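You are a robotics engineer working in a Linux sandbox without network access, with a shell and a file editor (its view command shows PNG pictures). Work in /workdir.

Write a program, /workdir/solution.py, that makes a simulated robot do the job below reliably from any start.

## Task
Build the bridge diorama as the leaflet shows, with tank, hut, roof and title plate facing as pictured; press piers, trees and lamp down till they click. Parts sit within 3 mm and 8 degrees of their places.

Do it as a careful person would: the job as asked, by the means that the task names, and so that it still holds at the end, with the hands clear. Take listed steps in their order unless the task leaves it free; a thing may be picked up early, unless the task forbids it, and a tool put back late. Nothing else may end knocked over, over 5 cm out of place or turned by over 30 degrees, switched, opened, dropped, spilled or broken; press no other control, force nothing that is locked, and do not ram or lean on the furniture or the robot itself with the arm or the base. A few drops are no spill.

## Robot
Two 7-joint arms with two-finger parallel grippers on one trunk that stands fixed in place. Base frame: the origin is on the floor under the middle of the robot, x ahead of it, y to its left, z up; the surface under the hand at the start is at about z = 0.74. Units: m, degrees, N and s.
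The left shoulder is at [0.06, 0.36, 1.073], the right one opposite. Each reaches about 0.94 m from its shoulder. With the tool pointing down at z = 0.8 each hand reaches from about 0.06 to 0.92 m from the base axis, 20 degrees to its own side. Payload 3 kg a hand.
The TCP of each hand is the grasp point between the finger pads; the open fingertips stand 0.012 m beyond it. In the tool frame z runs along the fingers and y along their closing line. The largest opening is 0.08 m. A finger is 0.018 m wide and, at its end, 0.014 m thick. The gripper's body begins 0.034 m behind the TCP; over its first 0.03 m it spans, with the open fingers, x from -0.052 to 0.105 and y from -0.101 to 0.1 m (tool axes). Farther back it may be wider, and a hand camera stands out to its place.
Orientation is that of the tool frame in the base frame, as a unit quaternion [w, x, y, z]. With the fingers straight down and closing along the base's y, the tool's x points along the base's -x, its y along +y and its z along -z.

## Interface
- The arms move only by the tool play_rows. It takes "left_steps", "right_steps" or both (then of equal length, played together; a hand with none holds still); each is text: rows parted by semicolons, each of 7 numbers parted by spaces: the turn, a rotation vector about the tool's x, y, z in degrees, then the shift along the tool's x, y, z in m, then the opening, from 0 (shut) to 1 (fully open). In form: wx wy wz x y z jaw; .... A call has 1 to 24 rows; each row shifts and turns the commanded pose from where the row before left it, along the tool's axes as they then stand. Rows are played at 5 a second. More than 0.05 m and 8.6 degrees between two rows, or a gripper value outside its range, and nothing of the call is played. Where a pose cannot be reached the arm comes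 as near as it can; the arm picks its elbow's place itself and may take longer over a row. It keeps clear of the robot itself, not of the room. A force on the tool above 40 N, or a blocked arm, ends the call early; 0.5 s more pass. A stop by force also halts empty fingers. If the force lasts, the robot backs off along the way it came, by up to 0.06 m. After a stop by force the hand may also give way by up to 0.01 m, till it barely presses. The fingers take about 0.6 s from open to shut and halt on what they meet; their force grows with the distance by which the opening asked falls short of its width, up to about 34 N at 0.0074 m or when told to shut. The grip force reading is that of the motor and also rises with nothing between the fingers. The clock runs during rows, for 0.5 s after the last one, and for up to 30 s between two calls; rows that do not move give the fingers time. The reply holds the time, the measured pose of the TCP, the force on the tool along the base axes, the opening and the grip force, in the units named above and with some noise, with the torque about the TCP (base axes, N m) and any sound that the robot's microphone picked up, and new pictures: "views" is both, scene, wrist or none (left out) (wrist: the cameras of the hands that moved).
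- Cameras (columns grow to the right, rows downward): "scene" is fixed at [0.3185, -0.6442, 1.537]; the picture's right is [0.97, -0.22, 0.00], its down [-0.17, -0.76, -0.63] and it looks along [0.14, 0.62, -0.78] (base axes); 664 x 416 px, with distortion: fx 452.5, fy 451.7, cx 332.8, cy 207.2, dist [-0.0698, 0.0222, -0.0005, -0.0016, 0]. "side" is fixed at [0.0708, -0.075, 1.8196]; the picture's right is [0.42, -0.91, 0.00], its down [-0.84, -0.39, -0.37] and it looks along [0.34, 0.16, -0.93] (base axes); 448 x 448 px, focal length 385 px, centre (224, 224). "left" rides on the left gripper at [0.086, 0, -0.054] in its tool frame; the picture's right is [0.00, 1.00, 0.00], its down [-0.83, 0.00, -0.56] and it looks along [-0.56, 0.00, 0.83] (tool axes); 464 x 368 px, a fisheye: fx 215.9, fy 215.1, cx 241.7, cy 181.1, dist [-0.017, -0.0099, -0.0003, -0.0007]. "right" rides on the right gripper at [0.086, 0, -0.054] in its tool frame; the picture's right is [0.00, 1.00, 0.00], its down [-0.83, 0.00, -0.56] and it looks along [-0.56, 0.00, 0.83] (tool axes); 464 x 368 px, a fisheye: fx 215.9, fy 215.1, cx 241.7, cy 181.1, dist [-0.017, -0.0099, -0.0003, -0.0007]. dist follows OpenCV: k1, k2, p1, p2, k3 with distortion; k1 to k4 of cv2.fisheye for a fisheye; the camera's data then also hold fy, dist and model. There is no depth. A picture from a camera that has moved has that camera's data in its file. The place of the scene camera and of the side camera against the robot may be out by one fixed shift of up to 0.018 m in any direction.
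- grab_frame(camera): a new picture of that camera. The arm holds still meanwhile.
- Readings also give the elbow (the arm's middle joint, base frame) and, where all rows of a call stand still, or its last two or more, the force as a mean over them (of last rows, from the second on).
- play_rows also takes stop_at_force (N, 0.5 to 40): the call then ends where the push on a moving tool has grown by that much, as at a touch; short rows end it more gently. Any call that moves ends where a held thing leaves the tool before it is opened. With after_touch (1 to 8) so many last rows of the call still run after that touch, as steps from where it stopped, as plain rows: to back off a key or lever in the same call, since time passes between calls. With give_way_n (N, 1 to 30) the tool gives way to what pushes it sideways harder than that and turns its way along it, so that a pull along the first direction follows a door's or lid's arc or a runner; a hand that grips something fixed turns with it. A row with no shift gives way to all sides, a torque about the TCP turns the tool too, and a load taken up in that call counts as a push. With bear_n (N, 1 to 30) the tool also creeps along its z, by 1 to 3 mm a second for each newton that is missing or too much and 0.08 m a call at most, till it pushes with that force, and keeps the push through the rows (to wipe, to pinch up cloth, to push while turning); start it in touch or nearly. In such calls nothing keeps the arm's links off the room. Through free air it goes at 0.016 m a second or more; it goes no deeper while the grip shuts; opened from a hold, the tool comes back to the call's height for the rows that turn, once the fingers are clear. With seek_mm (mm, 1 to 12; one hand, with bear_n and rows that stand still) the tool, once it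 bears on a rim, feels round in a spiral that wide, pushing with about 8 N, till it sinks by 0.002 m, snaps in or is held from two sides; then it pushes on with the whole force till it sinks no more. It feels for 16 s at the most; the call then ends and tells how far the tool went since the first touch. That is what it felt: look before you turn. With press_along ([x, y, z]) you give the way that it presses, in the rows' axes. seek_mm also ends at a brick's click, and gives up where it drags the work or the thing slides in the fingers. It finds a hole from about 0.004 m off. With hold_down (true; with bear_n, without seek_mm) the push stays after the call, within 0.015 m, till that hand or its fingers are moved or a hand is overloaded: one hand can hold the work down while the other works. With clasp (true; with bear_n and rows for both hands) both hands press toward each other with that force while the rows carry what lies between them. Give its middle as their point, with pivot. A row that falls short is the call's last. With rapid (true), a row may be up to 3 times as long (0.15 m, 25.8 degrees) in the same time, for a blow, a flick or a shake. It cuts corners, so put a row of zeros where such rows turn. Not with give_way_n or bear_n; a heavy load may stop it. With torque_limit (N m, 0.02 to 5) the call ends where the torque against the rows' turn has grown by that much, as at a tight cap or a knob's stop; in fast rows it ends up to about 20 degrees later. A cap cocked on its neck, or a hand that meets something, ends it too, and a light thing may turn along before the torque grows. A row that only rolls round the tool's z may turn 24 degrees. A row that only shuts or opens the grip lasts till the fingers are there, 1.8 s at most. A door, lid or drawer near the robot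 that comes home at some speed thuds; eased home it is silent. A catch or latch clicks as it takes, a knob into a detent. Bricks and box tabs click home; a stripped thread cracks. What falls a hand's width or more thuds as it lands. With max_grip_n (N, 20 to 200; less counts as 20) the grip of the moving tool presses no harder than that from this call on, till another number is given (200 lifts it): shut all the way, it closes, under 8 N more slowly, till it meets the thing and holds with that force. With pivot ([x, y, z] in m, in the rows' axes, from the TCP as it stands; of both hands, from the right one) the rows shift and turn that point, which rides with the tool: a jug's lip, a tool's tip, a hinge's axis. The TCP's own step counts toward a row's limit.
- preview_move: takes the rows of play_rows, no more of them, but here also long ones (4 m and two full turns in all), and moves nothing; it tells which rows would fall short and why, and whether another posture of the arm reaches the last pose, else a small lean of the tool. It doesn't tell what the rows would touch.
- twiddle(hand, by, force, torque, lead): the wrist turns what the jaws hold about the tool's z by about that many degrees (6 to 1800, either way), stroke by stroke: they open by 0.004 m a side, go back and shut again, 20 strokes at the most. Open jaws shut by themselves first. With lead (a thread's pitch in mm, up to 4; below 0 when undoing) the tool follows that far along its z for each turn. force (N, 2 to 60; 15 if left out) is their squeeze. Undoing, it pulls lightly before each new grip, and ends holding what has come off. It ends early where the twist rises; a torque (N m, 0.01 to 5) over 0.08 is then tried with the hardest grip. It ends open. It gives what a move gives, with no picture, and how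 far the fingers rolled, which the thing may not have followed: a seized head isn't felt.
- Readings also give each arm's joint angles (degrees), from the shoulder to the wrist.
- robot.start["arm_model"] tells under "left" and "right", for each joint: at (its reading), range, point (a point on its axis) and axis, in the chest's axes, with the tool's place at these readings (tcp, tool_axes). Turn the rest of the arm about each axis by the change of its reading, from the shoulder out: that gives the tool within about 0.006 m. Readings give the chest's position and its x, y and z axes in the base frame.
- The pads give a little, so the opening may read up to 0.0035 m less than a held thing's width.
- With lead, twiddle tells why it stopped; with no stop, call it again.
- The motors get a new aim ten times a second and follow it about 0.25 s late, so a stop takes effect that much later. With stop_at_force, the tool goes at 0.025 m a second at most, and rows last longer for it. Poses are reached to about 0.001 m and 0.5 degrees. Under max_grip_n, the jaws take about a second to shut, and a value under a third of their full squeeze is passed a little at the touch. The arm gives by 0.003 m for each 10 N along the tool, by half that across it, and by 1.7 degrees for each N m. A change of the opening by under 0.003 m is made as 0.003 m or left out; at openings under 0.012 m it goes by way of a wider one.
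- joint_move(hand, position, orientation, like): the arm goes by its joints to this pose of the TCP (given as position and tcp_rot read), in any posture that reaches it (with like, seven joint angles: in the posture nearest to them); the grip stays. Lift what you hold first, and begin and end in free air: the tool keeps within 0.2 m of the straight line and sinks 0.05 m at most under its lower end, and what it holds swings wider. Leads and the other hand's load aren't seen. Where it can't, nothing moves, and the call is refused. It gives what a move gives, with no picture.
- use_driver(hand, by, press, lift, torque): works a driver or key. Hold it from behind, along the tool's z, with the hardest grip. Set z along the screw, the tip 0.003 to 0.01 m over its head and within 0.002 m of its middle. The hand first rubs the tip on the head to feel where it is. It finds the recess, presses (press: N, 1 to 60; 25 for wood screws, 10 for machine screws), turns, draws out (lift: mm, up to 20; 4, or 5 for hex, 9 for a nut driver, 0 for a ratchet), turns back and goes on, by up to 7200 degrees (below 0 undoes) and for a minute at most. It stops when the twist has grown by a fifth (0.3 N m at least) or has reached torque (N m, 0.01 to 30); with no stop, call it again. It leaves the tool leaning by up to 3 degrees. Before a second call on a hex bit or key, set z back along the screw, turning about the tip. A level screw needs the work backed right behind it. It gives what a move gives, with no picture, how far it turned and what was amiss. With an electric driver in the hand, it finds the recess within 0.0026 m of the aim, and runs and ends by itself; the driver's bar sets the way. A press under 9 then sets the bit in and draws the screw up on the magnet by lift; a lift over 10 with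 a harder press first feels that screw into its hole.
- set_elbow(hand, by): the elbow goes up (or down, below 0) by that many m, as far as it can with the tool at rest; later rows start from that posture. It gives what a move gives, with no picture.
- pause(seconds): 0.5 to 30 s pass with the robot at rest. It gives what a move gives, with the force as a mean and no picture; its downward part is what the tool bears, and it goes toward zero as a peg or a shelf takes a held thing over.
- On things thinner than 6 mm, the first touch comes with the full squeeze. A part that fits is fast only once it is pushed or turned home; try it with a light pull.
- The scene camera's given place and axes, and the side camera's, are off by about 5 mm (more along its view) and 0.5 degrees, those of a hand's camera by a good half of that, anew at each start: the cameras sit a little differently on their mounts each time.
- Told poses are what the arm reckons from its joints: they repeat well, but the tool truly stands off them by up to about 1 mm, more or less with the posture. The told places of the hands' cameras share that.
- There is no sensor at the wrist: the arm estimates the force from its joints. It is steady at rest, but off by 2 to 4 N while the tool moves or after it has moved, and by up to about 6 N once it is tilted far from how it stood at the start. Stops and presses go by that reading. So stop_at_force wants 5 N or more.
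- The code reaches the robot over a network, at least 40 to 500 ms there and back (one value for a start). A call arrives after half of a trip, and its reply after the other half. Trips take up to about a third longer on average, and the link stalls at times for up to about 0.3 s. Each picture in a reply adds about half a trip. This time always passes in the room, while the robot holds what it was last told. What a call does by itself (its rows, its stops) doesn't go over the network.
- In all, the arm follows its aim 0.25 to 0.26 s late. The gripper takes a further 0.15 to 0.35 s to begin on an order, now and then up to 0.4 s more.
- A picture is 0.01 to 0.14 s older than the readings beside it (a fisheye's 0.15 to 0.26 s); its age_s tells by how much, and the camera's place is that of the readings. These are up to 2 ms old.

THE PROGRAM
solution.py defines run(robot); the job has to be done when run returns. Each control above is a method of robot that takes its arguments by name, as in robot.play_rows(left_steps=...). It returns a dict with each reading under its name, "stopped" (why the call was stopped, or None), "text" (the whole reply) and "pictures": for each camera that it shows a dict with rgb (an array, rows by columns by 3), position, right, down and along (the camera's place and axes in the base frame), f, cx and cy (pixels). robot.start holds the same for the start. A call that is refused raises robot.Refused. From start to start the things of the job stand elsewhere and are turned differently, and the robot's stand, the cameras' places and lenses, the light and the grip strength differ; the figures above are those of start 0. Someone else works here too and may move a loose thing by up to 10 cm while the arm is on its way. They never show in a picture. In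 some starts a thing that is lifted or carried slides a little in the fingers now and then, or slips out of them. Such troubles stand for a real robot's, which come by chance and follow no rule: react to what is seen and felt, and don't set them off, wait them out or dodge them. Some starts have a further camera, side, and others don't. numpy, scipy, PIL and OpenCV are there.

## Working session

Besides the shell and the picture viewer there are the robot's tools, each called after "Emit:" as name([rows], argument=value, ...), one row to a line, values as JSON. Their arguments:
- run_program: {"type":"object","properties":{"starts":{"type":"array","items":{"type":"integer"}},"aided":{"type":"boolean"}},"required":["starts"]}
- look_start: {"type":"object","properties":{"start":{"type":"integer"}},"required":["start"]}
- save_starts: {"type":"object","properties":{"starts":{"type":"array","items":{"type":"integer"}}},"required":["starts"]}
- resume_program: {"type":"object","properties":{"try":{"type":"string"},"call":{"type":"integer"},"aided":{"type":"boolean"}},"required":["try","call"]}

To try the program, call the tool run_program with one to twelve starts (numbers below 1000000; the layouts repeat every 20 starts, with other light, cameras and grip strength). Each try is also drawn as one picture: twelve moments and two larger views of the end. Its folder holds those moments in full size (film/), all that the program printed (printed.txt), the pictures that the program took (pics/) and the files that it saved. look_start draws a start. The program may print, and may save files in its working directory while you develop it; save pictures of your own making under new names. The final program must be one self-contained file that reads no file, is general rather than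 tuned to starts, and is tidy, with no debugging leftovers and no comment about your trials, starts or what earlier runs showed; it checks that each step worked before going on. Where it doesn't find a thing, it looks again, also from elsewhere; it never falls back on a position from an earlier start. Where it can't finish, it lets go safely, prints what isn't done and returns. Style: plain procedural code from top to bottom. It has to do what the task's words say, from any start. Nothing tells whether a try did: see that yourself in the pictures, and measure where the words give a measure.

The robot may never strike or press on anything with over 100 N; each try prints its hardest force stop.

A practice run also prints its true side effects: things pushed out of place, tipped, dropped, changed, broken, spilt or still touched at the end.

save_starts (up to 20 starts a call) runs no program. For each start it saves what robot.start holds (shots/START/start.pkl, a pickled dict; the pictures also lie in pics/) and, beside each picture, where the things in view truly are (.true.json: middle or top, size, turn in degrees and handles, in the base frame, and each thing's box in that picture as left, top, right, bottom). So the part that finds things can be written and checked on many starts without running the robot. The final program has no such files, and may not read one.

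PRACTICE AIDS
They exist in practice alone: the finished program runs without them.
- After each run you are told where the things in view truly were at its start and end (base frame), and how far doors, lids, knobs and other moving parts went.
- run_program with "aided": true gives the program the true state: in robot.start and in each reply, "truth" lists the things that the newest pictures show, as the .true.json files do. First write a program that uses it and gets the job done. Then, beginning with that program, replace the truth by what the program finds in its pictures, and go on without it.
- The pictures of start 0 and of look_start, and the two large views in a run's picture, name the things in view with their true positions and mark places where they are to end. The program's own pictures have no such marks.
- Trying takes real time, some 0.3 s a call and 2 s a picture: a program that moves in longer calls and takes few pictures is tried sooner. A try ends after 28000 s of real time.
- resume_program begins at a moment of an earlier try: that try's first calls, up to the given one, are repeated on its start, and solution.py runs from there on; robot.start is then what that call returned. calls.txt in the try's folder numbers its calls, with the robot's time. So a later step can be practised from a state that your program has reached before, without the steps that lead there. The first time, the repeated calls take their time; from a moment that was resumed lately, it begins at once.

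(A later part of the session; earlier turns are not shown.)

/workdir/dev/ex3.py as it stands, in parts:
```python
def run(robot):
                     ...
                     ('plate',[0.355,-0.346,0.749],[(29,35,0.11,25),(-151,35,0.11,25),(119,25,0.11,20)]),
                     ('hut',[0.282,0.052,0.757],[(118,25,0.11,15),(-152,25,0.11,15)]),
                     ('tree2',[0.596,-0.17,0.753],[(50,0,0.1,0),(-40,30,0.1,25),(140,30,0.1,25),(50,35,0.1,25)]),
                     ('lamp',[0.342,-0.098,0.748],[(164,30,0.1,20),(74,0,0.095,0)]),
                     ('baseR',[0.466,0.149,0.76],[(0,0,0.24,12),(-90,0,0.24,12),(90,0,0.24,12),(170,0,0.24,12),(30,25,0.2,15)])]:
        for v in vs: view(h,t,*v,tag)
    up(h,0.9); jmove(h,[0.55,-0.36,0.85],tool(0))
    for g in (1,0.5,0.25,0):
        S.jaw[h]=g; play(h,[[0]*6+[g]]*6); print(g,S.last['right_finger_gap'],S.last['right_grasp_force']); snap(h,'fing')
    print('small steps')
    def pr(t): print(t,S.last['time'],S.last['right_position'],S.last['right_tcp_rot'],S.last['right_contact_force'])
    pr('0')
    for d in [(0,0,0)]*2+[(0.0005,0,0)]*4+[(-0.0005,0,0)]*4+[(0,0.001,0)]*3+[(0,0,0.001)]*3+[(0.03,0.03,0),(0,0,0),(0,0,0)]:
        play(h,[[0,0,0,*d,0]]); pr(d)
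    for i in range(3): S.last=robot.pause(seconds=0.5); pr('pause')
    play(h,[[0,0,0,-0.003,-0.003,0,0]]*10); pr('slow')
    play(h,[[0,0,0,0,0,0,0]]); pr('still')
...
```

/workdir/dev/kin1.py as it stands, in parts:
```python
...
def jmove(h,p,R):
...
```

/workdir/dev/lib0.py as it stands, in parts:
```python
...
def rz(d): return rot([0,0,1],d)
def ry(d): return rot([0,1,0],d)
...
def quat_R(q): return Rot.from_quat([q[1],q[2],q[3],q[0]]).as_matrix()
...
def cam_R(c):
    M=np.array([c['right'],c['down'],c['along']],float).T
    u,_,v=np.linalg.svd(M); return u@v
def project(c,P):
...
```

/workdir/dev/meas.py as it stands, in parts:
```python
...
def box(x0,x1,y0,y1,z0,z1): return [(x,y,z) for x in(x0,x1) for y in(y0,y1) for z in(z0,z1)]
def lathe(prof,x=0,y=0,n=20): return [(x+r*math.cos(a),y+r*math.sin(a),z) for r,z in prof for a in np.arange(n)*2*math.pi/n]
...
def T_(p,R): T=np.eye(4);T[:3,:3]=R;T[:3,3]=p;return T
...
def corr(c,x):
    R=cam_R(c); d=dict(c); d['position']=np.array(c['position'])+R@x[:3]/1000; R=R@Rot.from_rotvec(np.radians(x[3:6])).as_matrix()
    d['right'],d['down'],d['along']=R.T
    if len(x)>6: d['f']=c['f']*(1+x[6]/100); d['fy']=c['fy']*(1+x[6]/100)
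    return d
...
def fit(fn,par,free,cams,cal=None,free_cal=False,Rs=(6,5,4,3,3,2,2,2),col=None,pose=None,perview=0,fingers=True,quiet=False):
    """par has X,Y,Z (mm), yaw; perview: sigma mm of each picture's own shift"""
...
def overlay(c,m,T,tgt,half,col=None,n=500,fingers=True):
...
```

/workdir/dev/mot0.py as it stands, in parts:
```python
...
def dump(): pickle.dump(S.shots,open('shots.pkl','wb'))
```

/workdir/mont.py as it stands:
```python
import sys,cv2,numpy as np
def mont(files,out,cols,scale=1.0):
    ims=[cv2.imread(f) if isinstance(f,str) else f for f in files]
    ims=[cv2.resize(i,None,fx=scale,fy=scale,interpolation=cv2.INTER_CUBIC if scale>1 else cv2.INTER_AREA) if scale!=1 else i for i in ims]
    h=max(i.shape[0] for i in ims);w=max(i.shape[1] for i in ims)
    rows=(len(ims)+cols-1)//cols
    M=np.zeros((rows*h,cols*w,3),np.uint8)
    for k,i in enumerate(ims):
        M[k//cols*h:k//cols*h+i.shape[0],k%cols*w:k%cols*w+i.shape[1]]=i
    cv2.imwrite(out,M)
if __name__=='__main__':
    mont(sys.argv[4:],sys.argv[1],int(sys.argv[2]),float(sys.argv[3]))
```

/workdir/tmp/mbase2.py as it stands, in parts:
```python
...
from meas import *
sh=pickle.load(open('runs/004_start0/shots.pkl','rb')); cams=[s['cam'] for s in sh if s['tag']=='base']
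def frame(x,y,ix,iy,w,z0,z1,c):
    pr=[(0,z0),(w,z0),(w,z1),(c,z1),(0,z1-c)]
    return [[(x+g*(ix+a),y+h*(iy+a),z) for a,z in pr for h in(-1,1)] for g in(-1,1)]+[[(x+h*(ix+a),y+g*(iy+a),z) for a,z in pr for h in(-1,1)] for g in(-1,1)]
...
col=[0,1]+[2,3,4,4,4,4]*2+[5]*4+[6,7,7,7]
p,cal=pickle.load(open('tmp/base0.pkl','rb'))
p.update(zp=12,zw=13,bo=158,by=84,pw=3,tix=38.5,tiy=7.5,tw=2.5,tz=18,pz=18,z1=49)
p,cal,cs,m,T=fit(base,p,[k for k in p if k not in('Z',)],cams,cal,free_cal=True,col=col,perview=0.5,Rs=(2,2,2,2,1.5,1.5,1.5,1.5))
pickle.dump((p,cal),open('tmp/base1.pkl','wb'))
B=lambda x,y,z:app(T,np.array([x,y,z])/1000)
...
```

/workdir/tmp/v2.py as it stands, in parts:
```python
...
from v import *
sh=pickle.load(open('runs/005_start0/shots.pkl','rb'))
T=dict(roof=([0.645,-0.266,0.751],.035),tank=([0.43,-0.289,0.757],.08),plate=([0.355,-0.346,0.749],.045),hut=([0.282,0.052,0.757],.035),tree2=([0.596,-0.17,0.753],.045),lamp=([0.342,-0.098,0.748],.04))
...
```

View /workdir/tmp/a.png

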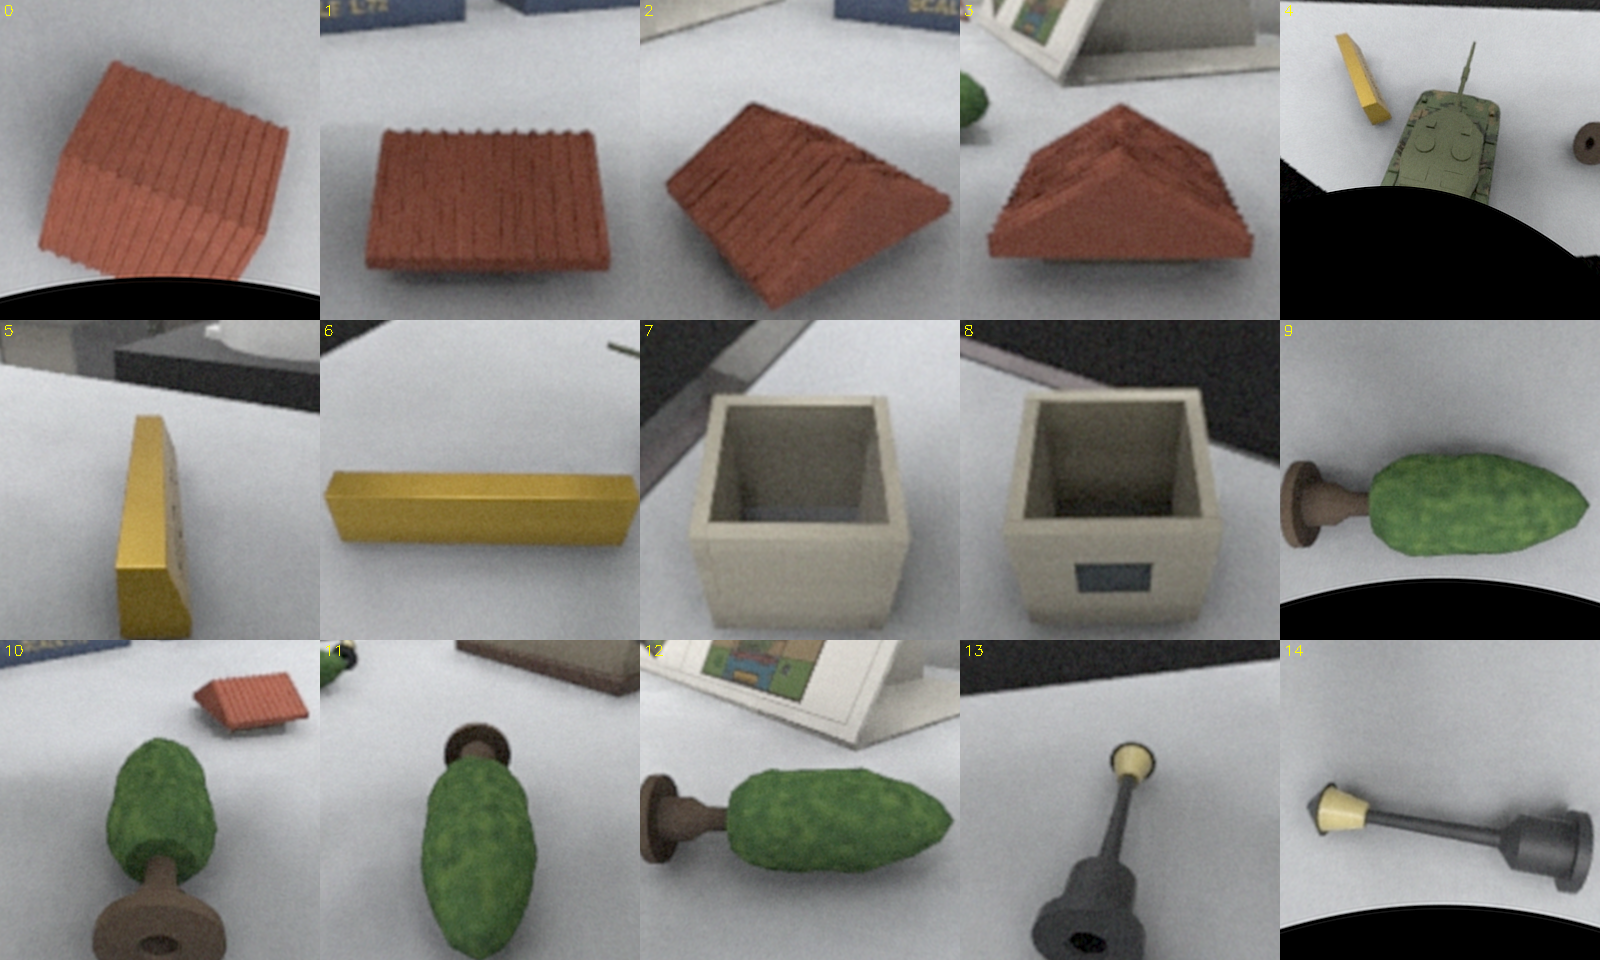

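View /workdir/tmp/b.png

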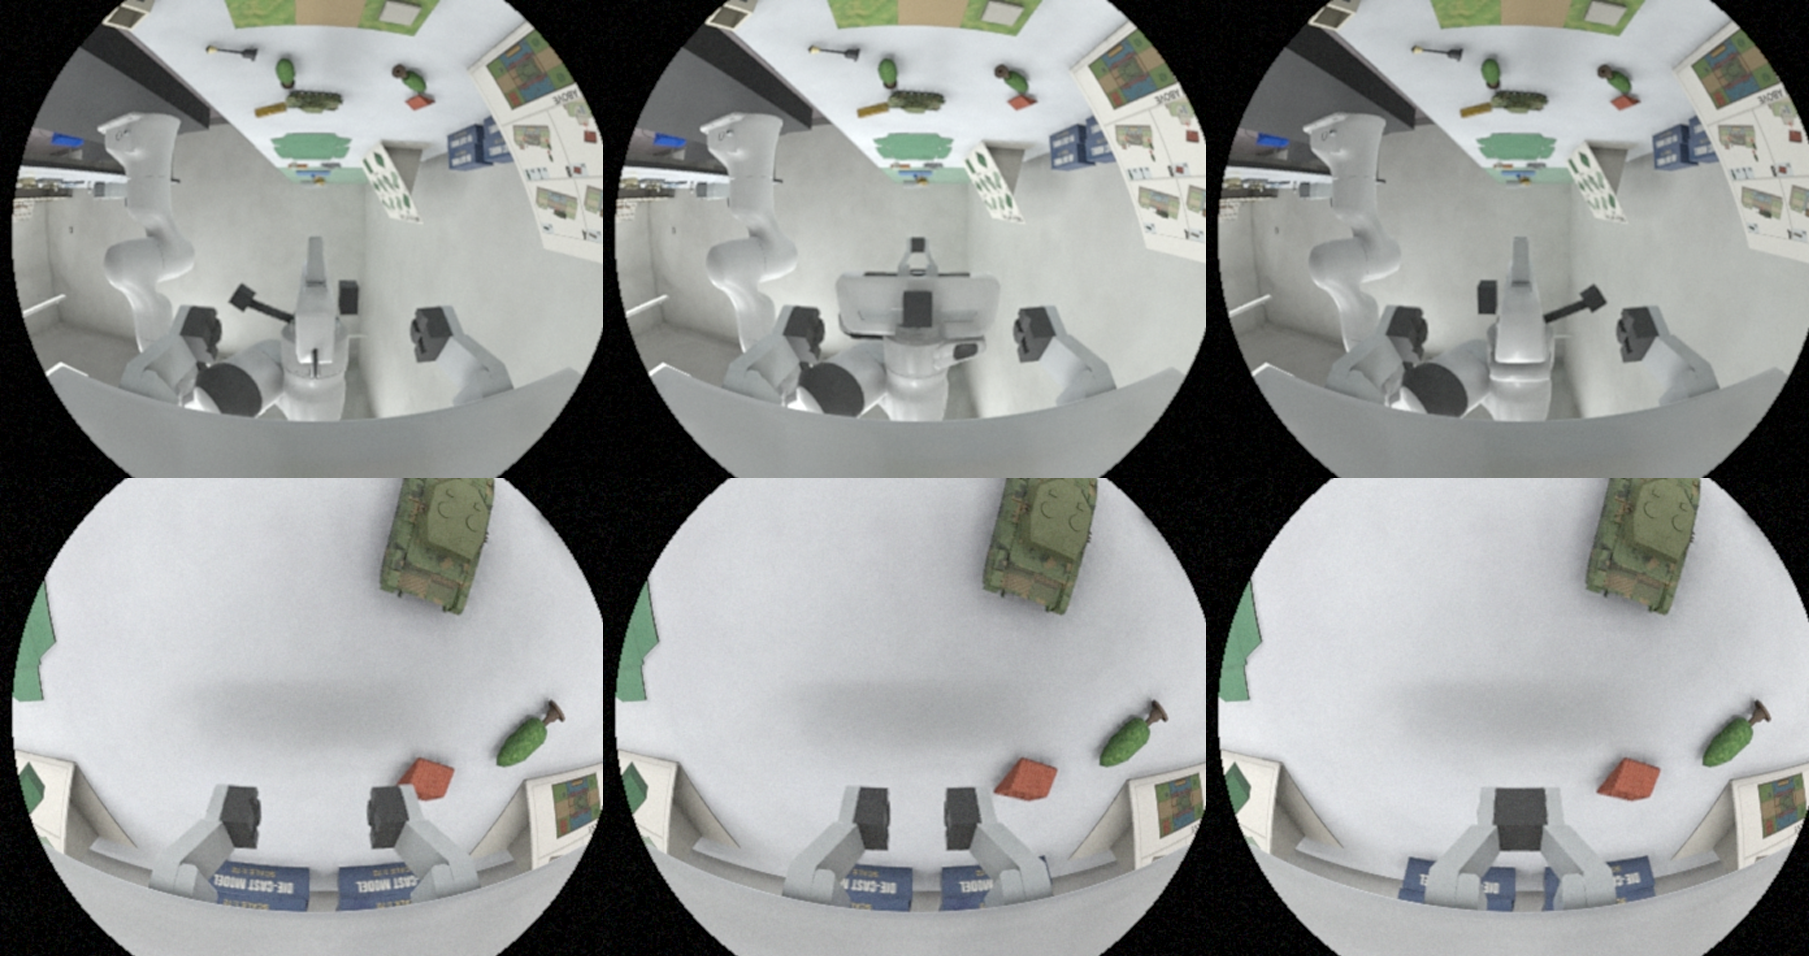

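```bash
cd /workdir
export OMP_NUM_THREADS=1 OPENBLAS_NUM_THREADS=1
cat > tmp/mparts2.py <<'E'
import sys; sys.path.insert(0,'dev')
from meas import *
s4=pickle.load(open('runs/004_start0/shots.pkl','rb')); s5=pickle.load(open('runs/005_start0/shots.pkl','rb'))
src=open('tmp/mbase2.py').read(); exec(src[src.index('def frame'):src.index('p,cal=pickle')])
p,_=pickle.load(open('tmp/base1.pkl','rb'))
def G(sh,tag,idx=None): 
    c=[s['cam'] for s in sh if s['tag']==tag]; return [c[i] for i in idx] if idx else c
_,cal,*_=fit(base,p,['X','Y','yaw'],G(s5,'baseR'),None,free_cal=True,col=col,Rs=(8,6,5,4,3,2,2),perview=0.3)
pickle.dump(cal,open('tmp/calR.pkl','wb'))
ims=[]
def go(fn,p,cams,half,show,pose=None,col=None,zc=10,fixed=('Z',)):
    p,_,cs,m,T=fit(fn,p,['X','Y','yaw'],cams,cal,Rs=(9,7,5,4),pose=pose,quiet=True,col=col)
    p,_,cs,m,T=fit(fn,p,[k for k in p if k not in fixed],cams,cal,perview=0.4,Rs=(4,3,3,2,2,2,1.5,1.5),pose=pose,col=col)
    for i in show: ims.append(overlay(cs[i],m,T,[p['X']/1000,p['Y']/1000,0.74+zc/1000],half,col,n=400))
def hut(p):
    w,i,h=p['w'],p['i'],p['h']
    return [box(-w,w,g*i,g*w,0,h) for g in(-1,1)]+[box(g*i,g*w,-w,w,0,h) for g in(-1,1)]+[box(p['d0'],p['d1'],-w-.05,-w+1,0,p['d2']),box(p['w0'],p['w1'],-w-.05,-w+1,p['w2'],p['w3'])]+[box(g*(w-1),g*(w+.05),-p['s0'],p['s0'],p['s2'],p['s3']) for g in(-1,1)]
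go(hut,dict(X=282,Y=52,Z=740,yaw=-152,w=18,i=15,h=34,d0=-12,d1=0,d2=25,w0=4,w1=13,w2=14,w3=24,s0=7,s2=14,s3=24),G(s4,'hut',[0,1,2,3])+G(s5,'hut'),.035,[2,4],col=[0,0,0,0,1,2,2,2],zc=17)
def roof(p): return [[(x,g*y,z) for x in(-p['l'],p['l']) for g in(-1,1) for y,z in[(p['w'],p['a']),(p['w'],p['b']),(0,p['t'])]],box(-14.5,14.5,-14.5,14.5,0,6)]
go(roof,dict(X=645,Y=-266,Z=740,yaw=-112,l=21,w=22,a=5,b=8,t=23),G(s5,'roof'),.035,[2,3])
def plate(p): return [[(x,y,z) for x in(-p['l'],p['l']) for y,z in[(7,0),(-7,0),(-7,p['a']),(p['b'],p['t']),(p['c'],p['t'])]]]
go(plate,dict(X=355,Y=-346,Z=740,yaw=-151,l=38,a=5,b=-1,c=7,t=19),G(s4,'plate',[1,2,3])+G(s5,'plate'),.045,[1,3])
lie=lambda L:(lambda p:T_(np.array([p['X'],p['Y'],p['Z']])/1000,rz(p['yaw'])@ry(p['tilt']))@T_([0,0,-L/2000],np.eye(3)))
def tree(p): return [lathe([(p['f'],0),(p['f'],p['fh'])]),lathe([(p['s'],1),(p['s'],p['sh']),(p['k'],p['kh'])]),lathe([(p['k'],10),(p['k'],30)]),lathe([(p['r0'],p['z0']),(p['r1'],27),(p['r2'],33),(p['r3'],43),(p['r4'],53),(p['r5'],63),(p['r6'],71),(p['r7'],76),(0.2,79)])]
t0=dict(Z=753,tilt=90,f=11,fh=4,s=6,sh=11,k=3.5,kh=16,z0=23,r0=6,r1=11,r2=13,r3=13.5,r4=13,r5=10.5,r6=7,r7=3.5)
go(tree,dict(X=596,Y=-170,yaw=-40,**t0),G(s5,'tree2'),.045,[0,3],lie(79),col=[0,0,0,1],zc=13,fixed=())
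go(tree,dict(X=406,Y=-165,yaw=90,**t0),G(s4,'tree',[0,1]),.045,[0],lie(79),col=[0,0,0,1],zc=13,fixed=('Z','tilt'))
def lamp(p): return [lathe([(p['f'],0),(p['f'],p['fh'])]),lathe([(p['s'],1),(p['s'],p['sh']),(p['k'],p['kh'])]),lathe([(p['k'],10),(p['k2'],56)],n=12),lathe([(p['g0'],p['gz']),(p['g1'],p['cz'])]),lathe([(p['c'],p['cz']),(p['c'],p['cz']+.5),(0.2,67)])]
go(lamp,dict(X=342,Y=-98,Z=748,yaw=164-180+180-90+90,tilt=93,f=10,fh=3,s=7,sh=16,k=2.3,kh=20,k2=2,g0=3,gz=53,g1=5,cz=62,c=6.5) if 0 else dict(X=342,Y=-98,Z=748,yaw=164,tilt=93,f=10,fh=3,s=7,sh=16,k=2.3,kh=20,k2=2,g0=3,gz=53,g1=5,cz=62,c=6.5),G(s4,'lamp',[0,1,2])+G(s5,'lamp'),.04,[1,2,4],lie(67),col=[0,0,0,1,0],zc=8,fixed=())
mont(ims,'tmp/a.png',4)
E
python3 tmp/mparts2.py | grep -v ^pv
```

```text
{'X': 467.35, 'Y': 147.78, 'yaw': -93.05} 
cal [ 1.32  2.07  2.91 -0.56 -0.23  0.14  0.  ] res [0.58 0.36 0.29 0.41]
{'X': 282.19, 'Y': 52.19, 'yaw': -152.53, 'w': 18.01, 'i': 14.96, 'h': 33.64, 'd0': -12.18, 'd1': 0.73, 'd2': 25.29, 'w0': 3.96, 'w1': 12.82, 'w2': 13.64, 'w3': 24.41, 's0': 7.23, 's2': 11.32, 's3': 19.76} 
cal [ 1.32  2.07  2.91 -0.56 -0.23  0.14  0.  ] res [0.32 0.32 0.16 0.43 0.33 0.51]
{'X': 643.62, 'Y': -266.15, 'yaw': -112.23, 'l': 21.06, 'w': 22.12, 'a': 4.65, 'b': 8.73, 't': 21.86} 
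cal [ 1.32  2.07  2.91 -0.56 -0.23  0.14  0.  ] res [0.3  0.27 0.3  0.25]
{'X': 356.14, 'Y': -345.43, 'yaw': -151.62, 'l': 38.09, 'a': 2.31, 'b': -2.28, 'c': 6.78, 't': 17.99} 
cal [ 1.32  2.07  2.91 -0.56 -0.23  0.14  0.  ] res [0.14 0.13 0.17 0.36 0.29]
{'X': 594.54, 'Y': -170.02, 'yaw': -40.98, 'Z': 752.67, 'tilt': 89.76, 'f': 11.32, 'fh': 3.54, 's': 5.44, 'sh': 12.79, 'k': 4.39, 'kh': 15.76, 'z0': 22.36, 'r0': 6.58, 'r1': 11.21, 'r2': 12.57, 'r3': 12.77, 'r4': 13.05, 'r5': 10.68, 'r6': 7.95, 'r7': 4.73} 
cal [ 1.32  2.07  2.91 -0.56 -0.23  0.14  0.  ] res [0.37 0.47 0.5  0.55]
{'X': 406.08, 'Y': -165.97, 'yaw': 89.47, 'f': 10.67, 'fh': 4.48, 's': 6.23, 'sh': 12.03, 'k': 4.73, 'kh': 16.33, 'z0': 23.91, 'r0': 5.9, 'r1': 11.42, 'r2': 12.92, 'r3': 12.69, 'r4': 12.41, 'r5': 10.91, 'r6': 7.67, 'r7': 5.15} 
cal [ 1.32  2.07  2.91 -0.56 -0.23  0.14  0.  ] res [0.36 0.46]
{'X': 340.96, 'Y': -97.67, 'Z': 747.44, 'yaw': 161.9, 'tilt': 93.09, 'f': 9.9, 'fh': 2.9, 's': 6.56, 'sh': 15.05, 'k': 1.84, 'kh': 19.84, 'k2': 1.84, 'g0': 3.33, 'gz': 52.32, 'g1': 4.36, 'cz': 61.47, 'c': 6.42} 
cal [ 1.32  2.07  2.91 -0.56 -0.23  0.14  0.  ] res [0.47 0.38 0.39 0.43 0.52]
```

View /workdir/tmp/a.png

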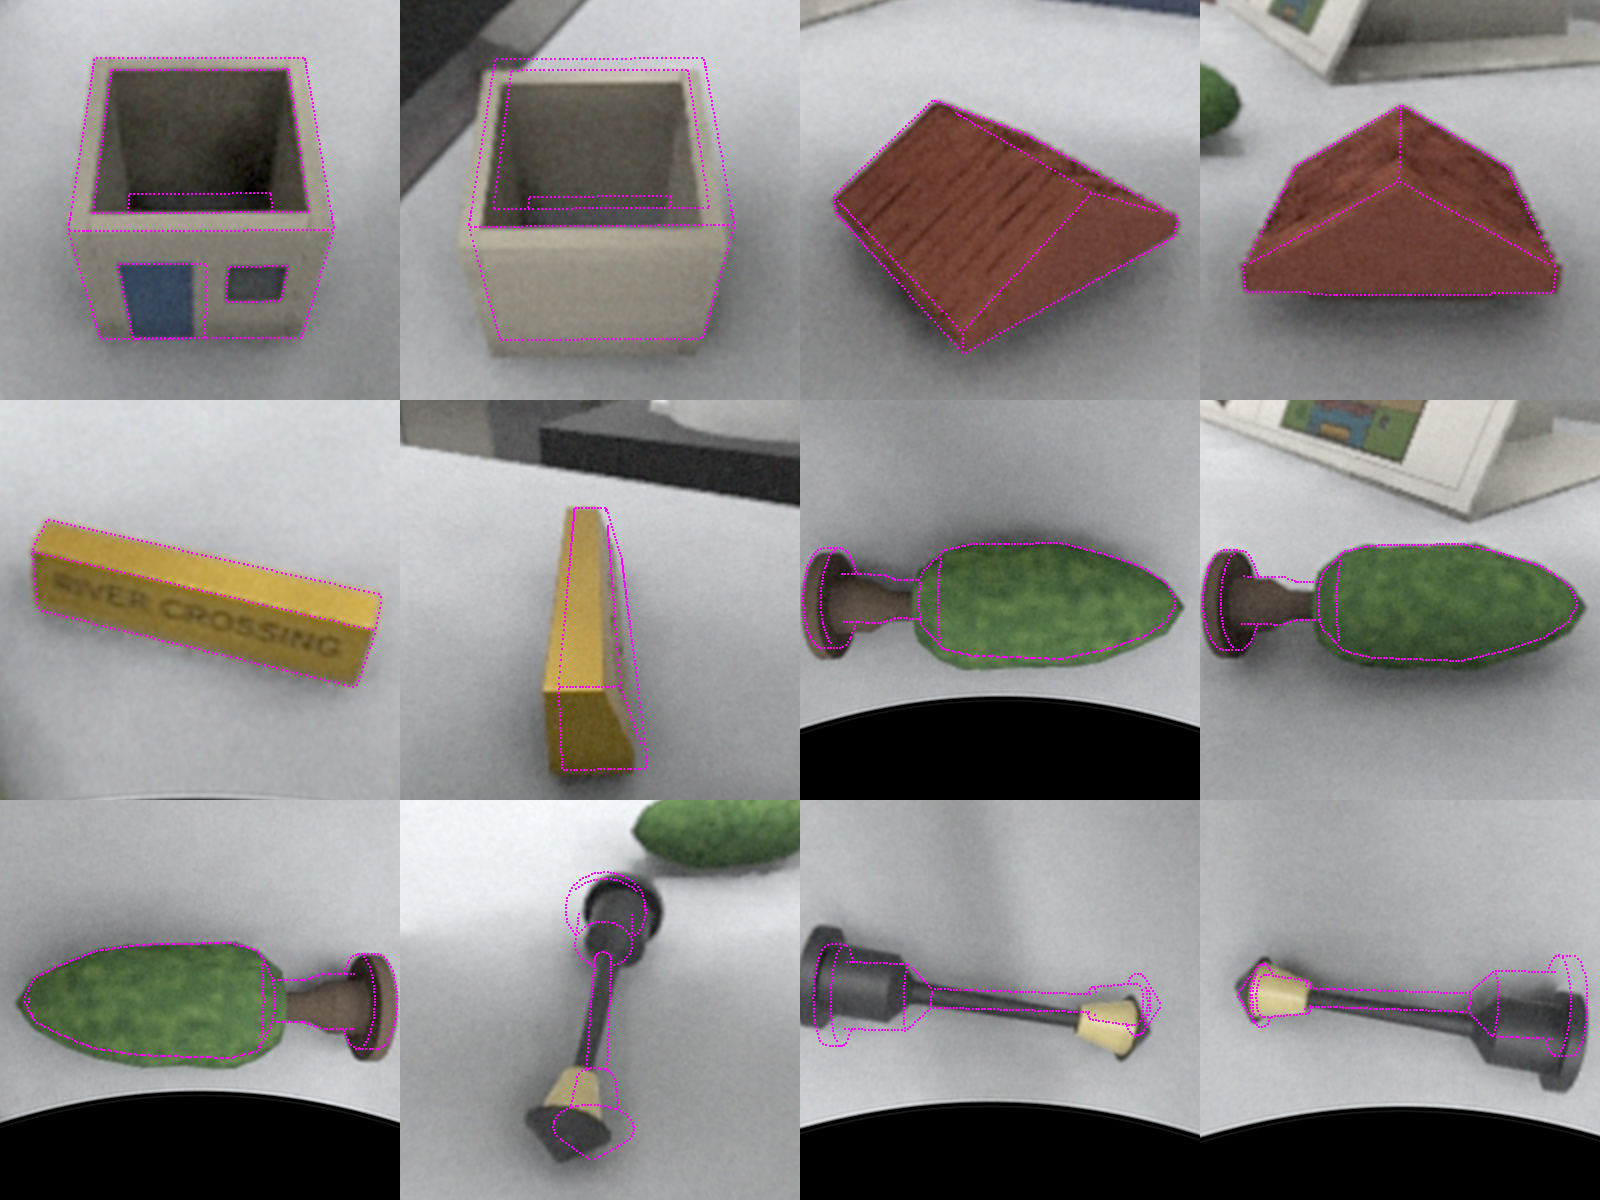

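```bash
cd /workdir; export OMP_NUM_THREADS=1 OPENBLAS_NUM_THREADS=1
cat > tmp/mcal.py <<'E'
import sys; sys.path.insert(0,'dev')
from meas import *
s4=pickle.load(open('runs/004_start0/shots.pkl','rb')); s5=pickle.load(open('runs/005_start0/shots.pkl','rb'))
src=open('tmp/mbase2.py').read(); exec(src[src.index('def frame'):src.index('p,cal=pickle')])
p,calL=pickle.load(open('tmp/base1.pkl','rb'))
def G(sh,tag,idx=None): 
    c=[s['cam'] for s in sh if s['tag']==tag]; return [c[i] for i in idx] if idx else c
p.update(X=466,Y=149,yaw=-93)
p,cal,cs,m,T=fit(base,p,['X','Y','yaw'],G(s5,'baseR'),None,free_cal=True,col=col,Rs=(8,8,8,6,6,5,5,4,4,4,3,3,3,2,2,2),perview=0.5)
mont([overlay(c,m,T,[.466,.149,.77],.17,col,n=600) for c in cs[:3]],'tmp/a.png',3)
# dark pads
for nm,sh,h in(('s4',s4,'left'),('s4',s4,'right'),('s5',s5,'right')):
    im=np.median([s['cam']['rgb'] for s in sh if s['hand']==h and s['last'][h+'_finger_gap']>0.07],axis=0).mean(2)
    for a,b in((100,200),(280,380)):
        mk=im[220:300,a:b]<75; y,x=np.nonzero(mk); print(nm,h,len(x),round(x.mean()+a,2),round(y.mean()+220,2))
c=s5[0]['cam']; l=s5[0]['last']; R=quat_R(l['right_tcp_rot']); print(R.T@(c['position']-l['right_position']), R.T@cam_R(c))
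print(project(c,l['right_position']+np.array([[0,-.043,0],[0,.043,0]])@R.T))
for s in s5[:14]: print(np.round((quat_R(s['last']['right_tcp_rot']).T@(s['cam']['position']-s['last']['right_position']))*1000,1),np.round((quat_R(s['last']['right_tcp_rot']).T@s['cam']['along']),4))
E
python3 tmp/mcal.py
```

```text
{'X': 466.45, 'Y': 148.16, 'yaw': -92.68} 
cal [ 0.32  3.48  4.26 -0.32  0.12 -0.05  0.  ] res [0.23 0.24 0.25 0.3 ]
pv [[0.0, 0.2, 0.0], [-0.1, -0.2, 0.1], [-0.1, 0.1, 0.1], [0.2, -0.1, -0.2]]
s4 left 1078 153.36 256.84
s4 left 1038 330.98 256.42
s4 right 1204 145.32 255.63
s4 right 1204 336.77 256.07
s5 right 1243 145.48 256.08
s5 right 1236 336.52 256.04
[ 0.08578733 -0.00112535 -0.05333627] [[-1.36350018e-04 -8.26863949e-01 -5.62401983e-01]
 [ 9.99999859e-01 -4.01814586e-04  3.48320246e-04]
 [-5.13994774e-04 -5.62401856e-01  8.26863887e-01]]
[[154.98056478 265.56862869]
 [332.4654622  264.99070826]]
[ 85.8  -1.1 -53.3] [-5.624e-01  3.000e-04  8.269e-01]
[ 85.8  -0.9 -52.9] [-5.634e-01  3.000e-04  8.262e-01]
[ 86.8  -1.6 -53.5] [-5.618e-01  8.000e-04  8.273e-01]
[ 87.3  -1.  -54.3] [-0.5615  0.0011  0.8275]
[ 87.1   0.6 -53.7] [-0.5617  0.0029  0.8273]
[ 86.3   1.3 -53.6] [-0.5621  0.0009  0.8271]
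[ 88.   -0.  -54.3] [-5.607e-01  1.000e-04  8.279e-01]
[ 87.8   0.1 -53.8] [-5.618e-01  1.000e-04  8.273e-01]
[ 86.5   1.4 -53.7] [-0.5615  0.0016  0.8276]
[ 86.6  -1.  -53.5] [-5.613e-01 -4.000e-04  8.275e-01]
[ 85.4  -0.5 -53.2] [-5.641e-01  7.000e-04  8.256e-01]
[ 87.8   0.9 -54. ] [-0.5621 -0.001   0.827 ]
[ 87.1  -1.  -53.5] [-0.561   0.001   0.8278]
[ 87.3   0.7 -53.8] [-0.5624  0.0023  0.8268]
```

View /workdir/tmp/a.png

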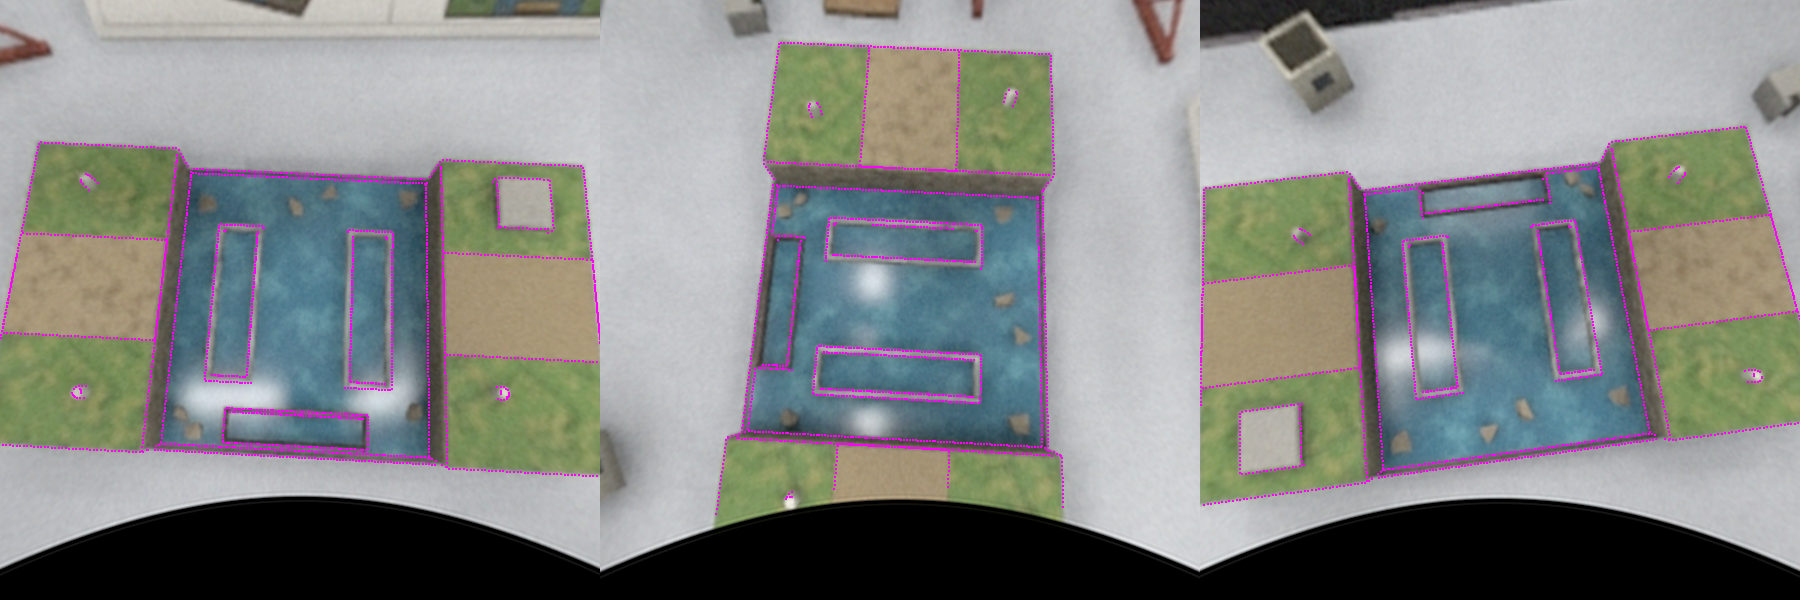

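```bash
cd /workdir; export OMP_NUM_THREADS=1 OPENBLAS_NUM_THREADS=1
cat > tmp/mcal2.py <<'E'
import sys; sys.path.insert(0,'dev')
from meas import *
np.set_printoptions(precision=2,suppress=True,linewidth=160)
s4=pickle.load(open('runs/004_start0/shots.pkl','rb')); s5=pickle.load(open('runs/005_start0/shots.pkl','rb'))
for h in('left','right'):
    S=[s for s in s4+s5 if s['hand']==h]
    A=[];b=[]
    for s in S:
        R=quat_R(s['last'][h+'_tcp_rot']); A.append(np.c_[R,np.eye(3)]); b.append((s['cam']['position']-s['last'][h+'_position'])*1000)
    A=np.vstack(A);b=np.concatenate(b);x=np.linalg.lstsq(A,b,rcond=None)[0]; print(h,x,(A@x-b).reshape(-1,3).std(0))
    M=np.array([quat_R(s['last'][h+'_tcp_rot']).T@cam_R(s['cam']) for s in S]); r=Rot.from_matrix(M); m=r.mean(); print(np.round(m.as_matrix(),4).tolist(),np.degrees((m.inv()*r).as_rotvec()).std(0))
src=open('tmp/mbase2.py').read(); exec(src[src.index('def frame'):src.index('p,cal=pickle')])
p,calL=pickle.load(open('tmp/base1.pkl','rb'))
def viaTCP(s):
    h=s['hand']; c=dict(s['cam']); c['position']=np.array(s['last'][h+'_position'])+quat_R(s['last'][h+'_tcp_rot'])@np.array([0.086,0,-0.054]); return c
fit(base,dict(p),['X','Y','yaw'],[s['cam'] for s in s4 if s['tag']=='base'],calL,free_cal=True,col=col,Rs=(4,3,3,3,2,2,2),perview=1.5)
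fit(base,dict(p),['X','Y','yaw'],[viaTCP(s) for s in s4 if s['tag']=='base'],calL,free_cal=True,col=col,Rs=(4,4,3,3,3,2,2,2),perview=1.5)
E
python3 tmp/mcal2.py
```

```text
left [ 86.22   0.06 -54.11   0.53  -0.04   0.33] [0.17 0.16 0.18]
[[0.0003, -0.8266, -0.5627], [1.0, 0.0003, 0.0001], [0.0001, -0.5627, 0.8266]] [0.05 0.07 0.05]
right [ 86.2   -0.01 -54.22   0.53  -1.07  -0.78] [0.17 0.19 0.2 ]
[[0.0004, -0.8269, -0.5624], [1.0, 0.0004, 0.0002], [0.0, -0.5624, 0.8269]] [0.07 0.05 0.05]
{'X': 467.45, 'Y': 149.15, 'yaw': -92.55} 
cal [-0.27  0.03 -3.42 -0.18 -0.14 -0.1  -0.05] res [0.26 0.25 0.23 0.33 0.37 0.33 0.31 0.52 0.22 0.41 0.24 0.33 0.46 0.25 0.35 0.3  0.25 0.32 0.39]
pv [[0.3, 1.2, 0.5], [0.4, -0.5, 0.0], [0.5, 0.1, -0.5], [0.2, -0.2, -0.0], [-0.1, -0.2, 0.1], [-0.4, 0.6, 0.1], [-0.9, -0.2, -0.7], [0.2, -0.4, -0.5], [-0.2, 0.2, -0.4], [-0.2, 0.2, 1.5], [-0.7, -0.7, -0.3], [-0.0, -0.1, -0.5], [-0.1, -0.2, -0.4], [0.2, -0.3, 0.4], [0.3, -0.2, -0.1], [0.0, 0.1, -0.5], [0.1, -0.1, 0.9], [0.3, 0.6, 0.1], [0.3, -0.0, -0.3]]
{'X': 466.92, 'Y': 149.2, 'yaw': -92.54} 
cal [-0.25  0.17 -3.82 -0.17 -0.14 -0.1  -0.05] res [0.26 0.25 0.23 0.33 0.37 0.33 0.31 0.55 0.22 0.42 0.25 0.33 0.46 0.26 0.36 0.3  0.25 0.33 0.4 ]
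pv [[0.2, 1.2, 0.4], [0.4, -0.2, -0.1], [0.3, 0.0, -0.4], [0.1, -0.2, -0.1], [-0.0, -0.2, 0.2], [-0.7, 0.6, 0.1], [-0.7, -0.1, -0.6], [0.2, -0.2, -0.5], [-0.2, -0.1, -0.5], [0.0, 0.2, 1.5], [-0.8, -0.7, -0.0], [0.2, -0.2, -0.4], [-0.1, -0.5, -0.3], [0.3, -0.1, 0.5], [0.3, -0.1, -0.3], [0.0, 0.3, -0.5], [0.1, -0.2, 0.7], [-0.0, 0.4, 0.1], [0.4, -0.0, -0.3]]
```

```bash
cd /workdir; export OMP_NUM_THREADS=1 OPENBLAS_NUM_THREADS=1
python3 - <<'E'
s=open('tmp/mparts2.py').read()
s=s.replace("c=[s['cam'] for s in sh if s['tag']==tag]","c=[viaTCP(s) for s in sh if s['tag']==tag]").replace("def G(","def viaTCP(s):\n    h=s['hand']; c=dict(s['cam']); c['position']=np.array(s['last'][h+'_position'])+quat_R(s['last'][h+'_tcp_rot'])@np.array([0.0862,0,-0.0542]); return c\ndef G(")
s=s.replace("_,cal,*_=fit(base,p,['X','Y','yaw'],G(s5,'baseR'),None,free_cal=True,col=col,Rs=(8,6,5,4,3,2,2),perview=0.3)","p.update(X=466,Y=149,yaw=-92.7)\n_,cal,*_=fit(base,p,['X','Y','yaw'],G(s5,'baseR'),[.3,3.5,4.3,-.3,.1,0,0],free_cal=True,col=col,Rs=(5,4,4,4,3,3,3,2,2),perview=0.3)")
s=s.replace("Rs=(9,7,5,4),pose=pose,quiet=True,col=col","Rs=(9,9,7,7,5,5,4,4),pose=pose,quiet=True,col=col,perview=0.5").replace("Rs=(4,3,3,2,2,2,1.5,1.5)","Rs=(5,5,4,4,3,3,3,2,2,2,1.5,1.5)").replace("d1=0,","d1=-1.5,").replace("s2=14,s3=24","s2=14,s3=24")
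s=s.replace("def tree(p): return [lathe([(p['f'],0),(p['f'],p['fh'])]),lathe([(p['s'],1),","def tree(p): return [lathe([(p['f'],0),(p['f'],p['fh'])]),lathe([(p['s'],p['fh']),").replace("lathe([(p['k'],10),(p['k'],30)])","lathe([(p['k'],p['kh']),(p['k'],p['z0'])])").replace("z0=23,r0=6","z0=21.5,r0=7")
i=s.index("go(lamp,")
s=s[:i]+"""l0=dict(X=341,Y=-98,Z=748,tilt=93,f=10,fh=3,s=6.6,sh=15,k=2,kh=19,k2=1.8,g0=3,gz=53,g1=5,cz=62,c=6.5)
go(lamp,dict(yaw=158,**l0),G(s4,'lamp',[2]),.04,[0],lie(67),col=[0,0,0,1,0],zc=8,fixed=('Z','tilt'))
go(lamp,dict(yaw=158,**l0),G(s5,'lamp'),.04,[0,1],lie(67),col=[0,0,0,1,0],zc=8,fixed=('Z','tilt'))
mont(ims,'tmp/a.png',4)
"""
open('tmp/mparts2.py','w').write(s)
E
python3 tmp/mparts2.py | grep -v ^pv | sed 's/^cal.*res/  res/'; python3 -c "
import pickle;print(pickle.load(open('tmp/calR.pkl','rb')))"
```

```text
{'X': 466.0, 'Y': 149.22, 'yaw': -92.7} 
  res [0.24 0.25 0.25 0.3 ]
{'X': 282.09, 'Y': 52.0, 'yaw': -152.28, 'w': 18.11, 'i': 14.96, 'h': 33.38, 'd0': -12.05, 'd1': -1.08, 'd2': 25.25, 'w0': 4.06, 'w1': 12.9, 'w2': 13.6, 'w3': 24.42, 's0': 6.92, 's2': 13.45, 's3': 24.08} 
  res [0.17 0.2  0.15 0.22 0.22 0.29]
{'X': 643.85, 'Y': -265.28, 'yaw': -111.68, 'l': 20.78, 'w': 22.57, 'a': 5.85, 'b': 8.71, 't': 23.29} 
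  res [0.36 0.46 0.59 0.35]
{'X': 355.75, 'Y': -346.26, 'yaw': -151.12, 'l': 38.05, 'a': 5.16, 'b': -2.04, 'c': 6.96, 't': 18.11} 
  res [0.12 0.16 0.17 0.26 0.25]
{'X': 595.27, 'Y': -169.54, 'yaw': -40.14, 'Z': 752.94, 'tilt': 90.26, 'f': 11.95, 'fh': 2.96, 's': 6.07, 'sh': 9.73, 'k': 3.28, 'kh': 14.48, 'z0': 20.98, 'r0': 7.98, 'r1': 12.58, 'r2': 13.89, 'r3': 13.56, 'r4': 13.83, 'r5': 11.8, 'r6': 8.56, 'r7': 5.64} 
  res [0.29 0.28 0.41 0.26]
{'X': 406.06, 'Y': -165.31, 'yaw': 89.41, 'f': 11.72, 'fh': 3.07, 's': 6.07, 'sh': 10.09, 'k': 3.44, 'kh': 15.18, 'z0': 21.3, 'r0': 8.21, 'r1': 12.64, 'r2': 13.96, 'r3': 13.6, 'r4': 13.69, 'r5': 11.8, 'r6': 8.33, 'r7': 5.56} 
  res [0.21 0.39]
{'yaw': 154.51, 'X': 342.25, 'Y': -97.76, 'f': 9.87, 'fh': 2.98, 's': 6.79, 'sh': 14.97, 'k': 2.35, 'kh': 19.01, 'k2': 1.65, 'g0': 2.85, 'gz': 52.08, 'g1': 5.57, 'cz': 62.24, 'c': 6.65} 
  res [0.09]
{'yaw': 154.32, 'X': 341.59, 'Y': -98.38, 'f': 9.8, 'fh': 3.33, 's': 6.75, 'sh': 15.24, 'k': 2.38, 'kh': 19.32, 'k2': 1.62, 'g0': 2.89, 'gz': 52.18, 'g1': 5.59, 'cz': 62.53, 'c': 6.84} 
  res [0.18 0.14]
[ 3.41607258e-01  2.84208033e+00  4.80398156e+00 -3.69942969e-01
  9.82776792e-02 -4.01437015e-02 -2.11258180e-08]
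```

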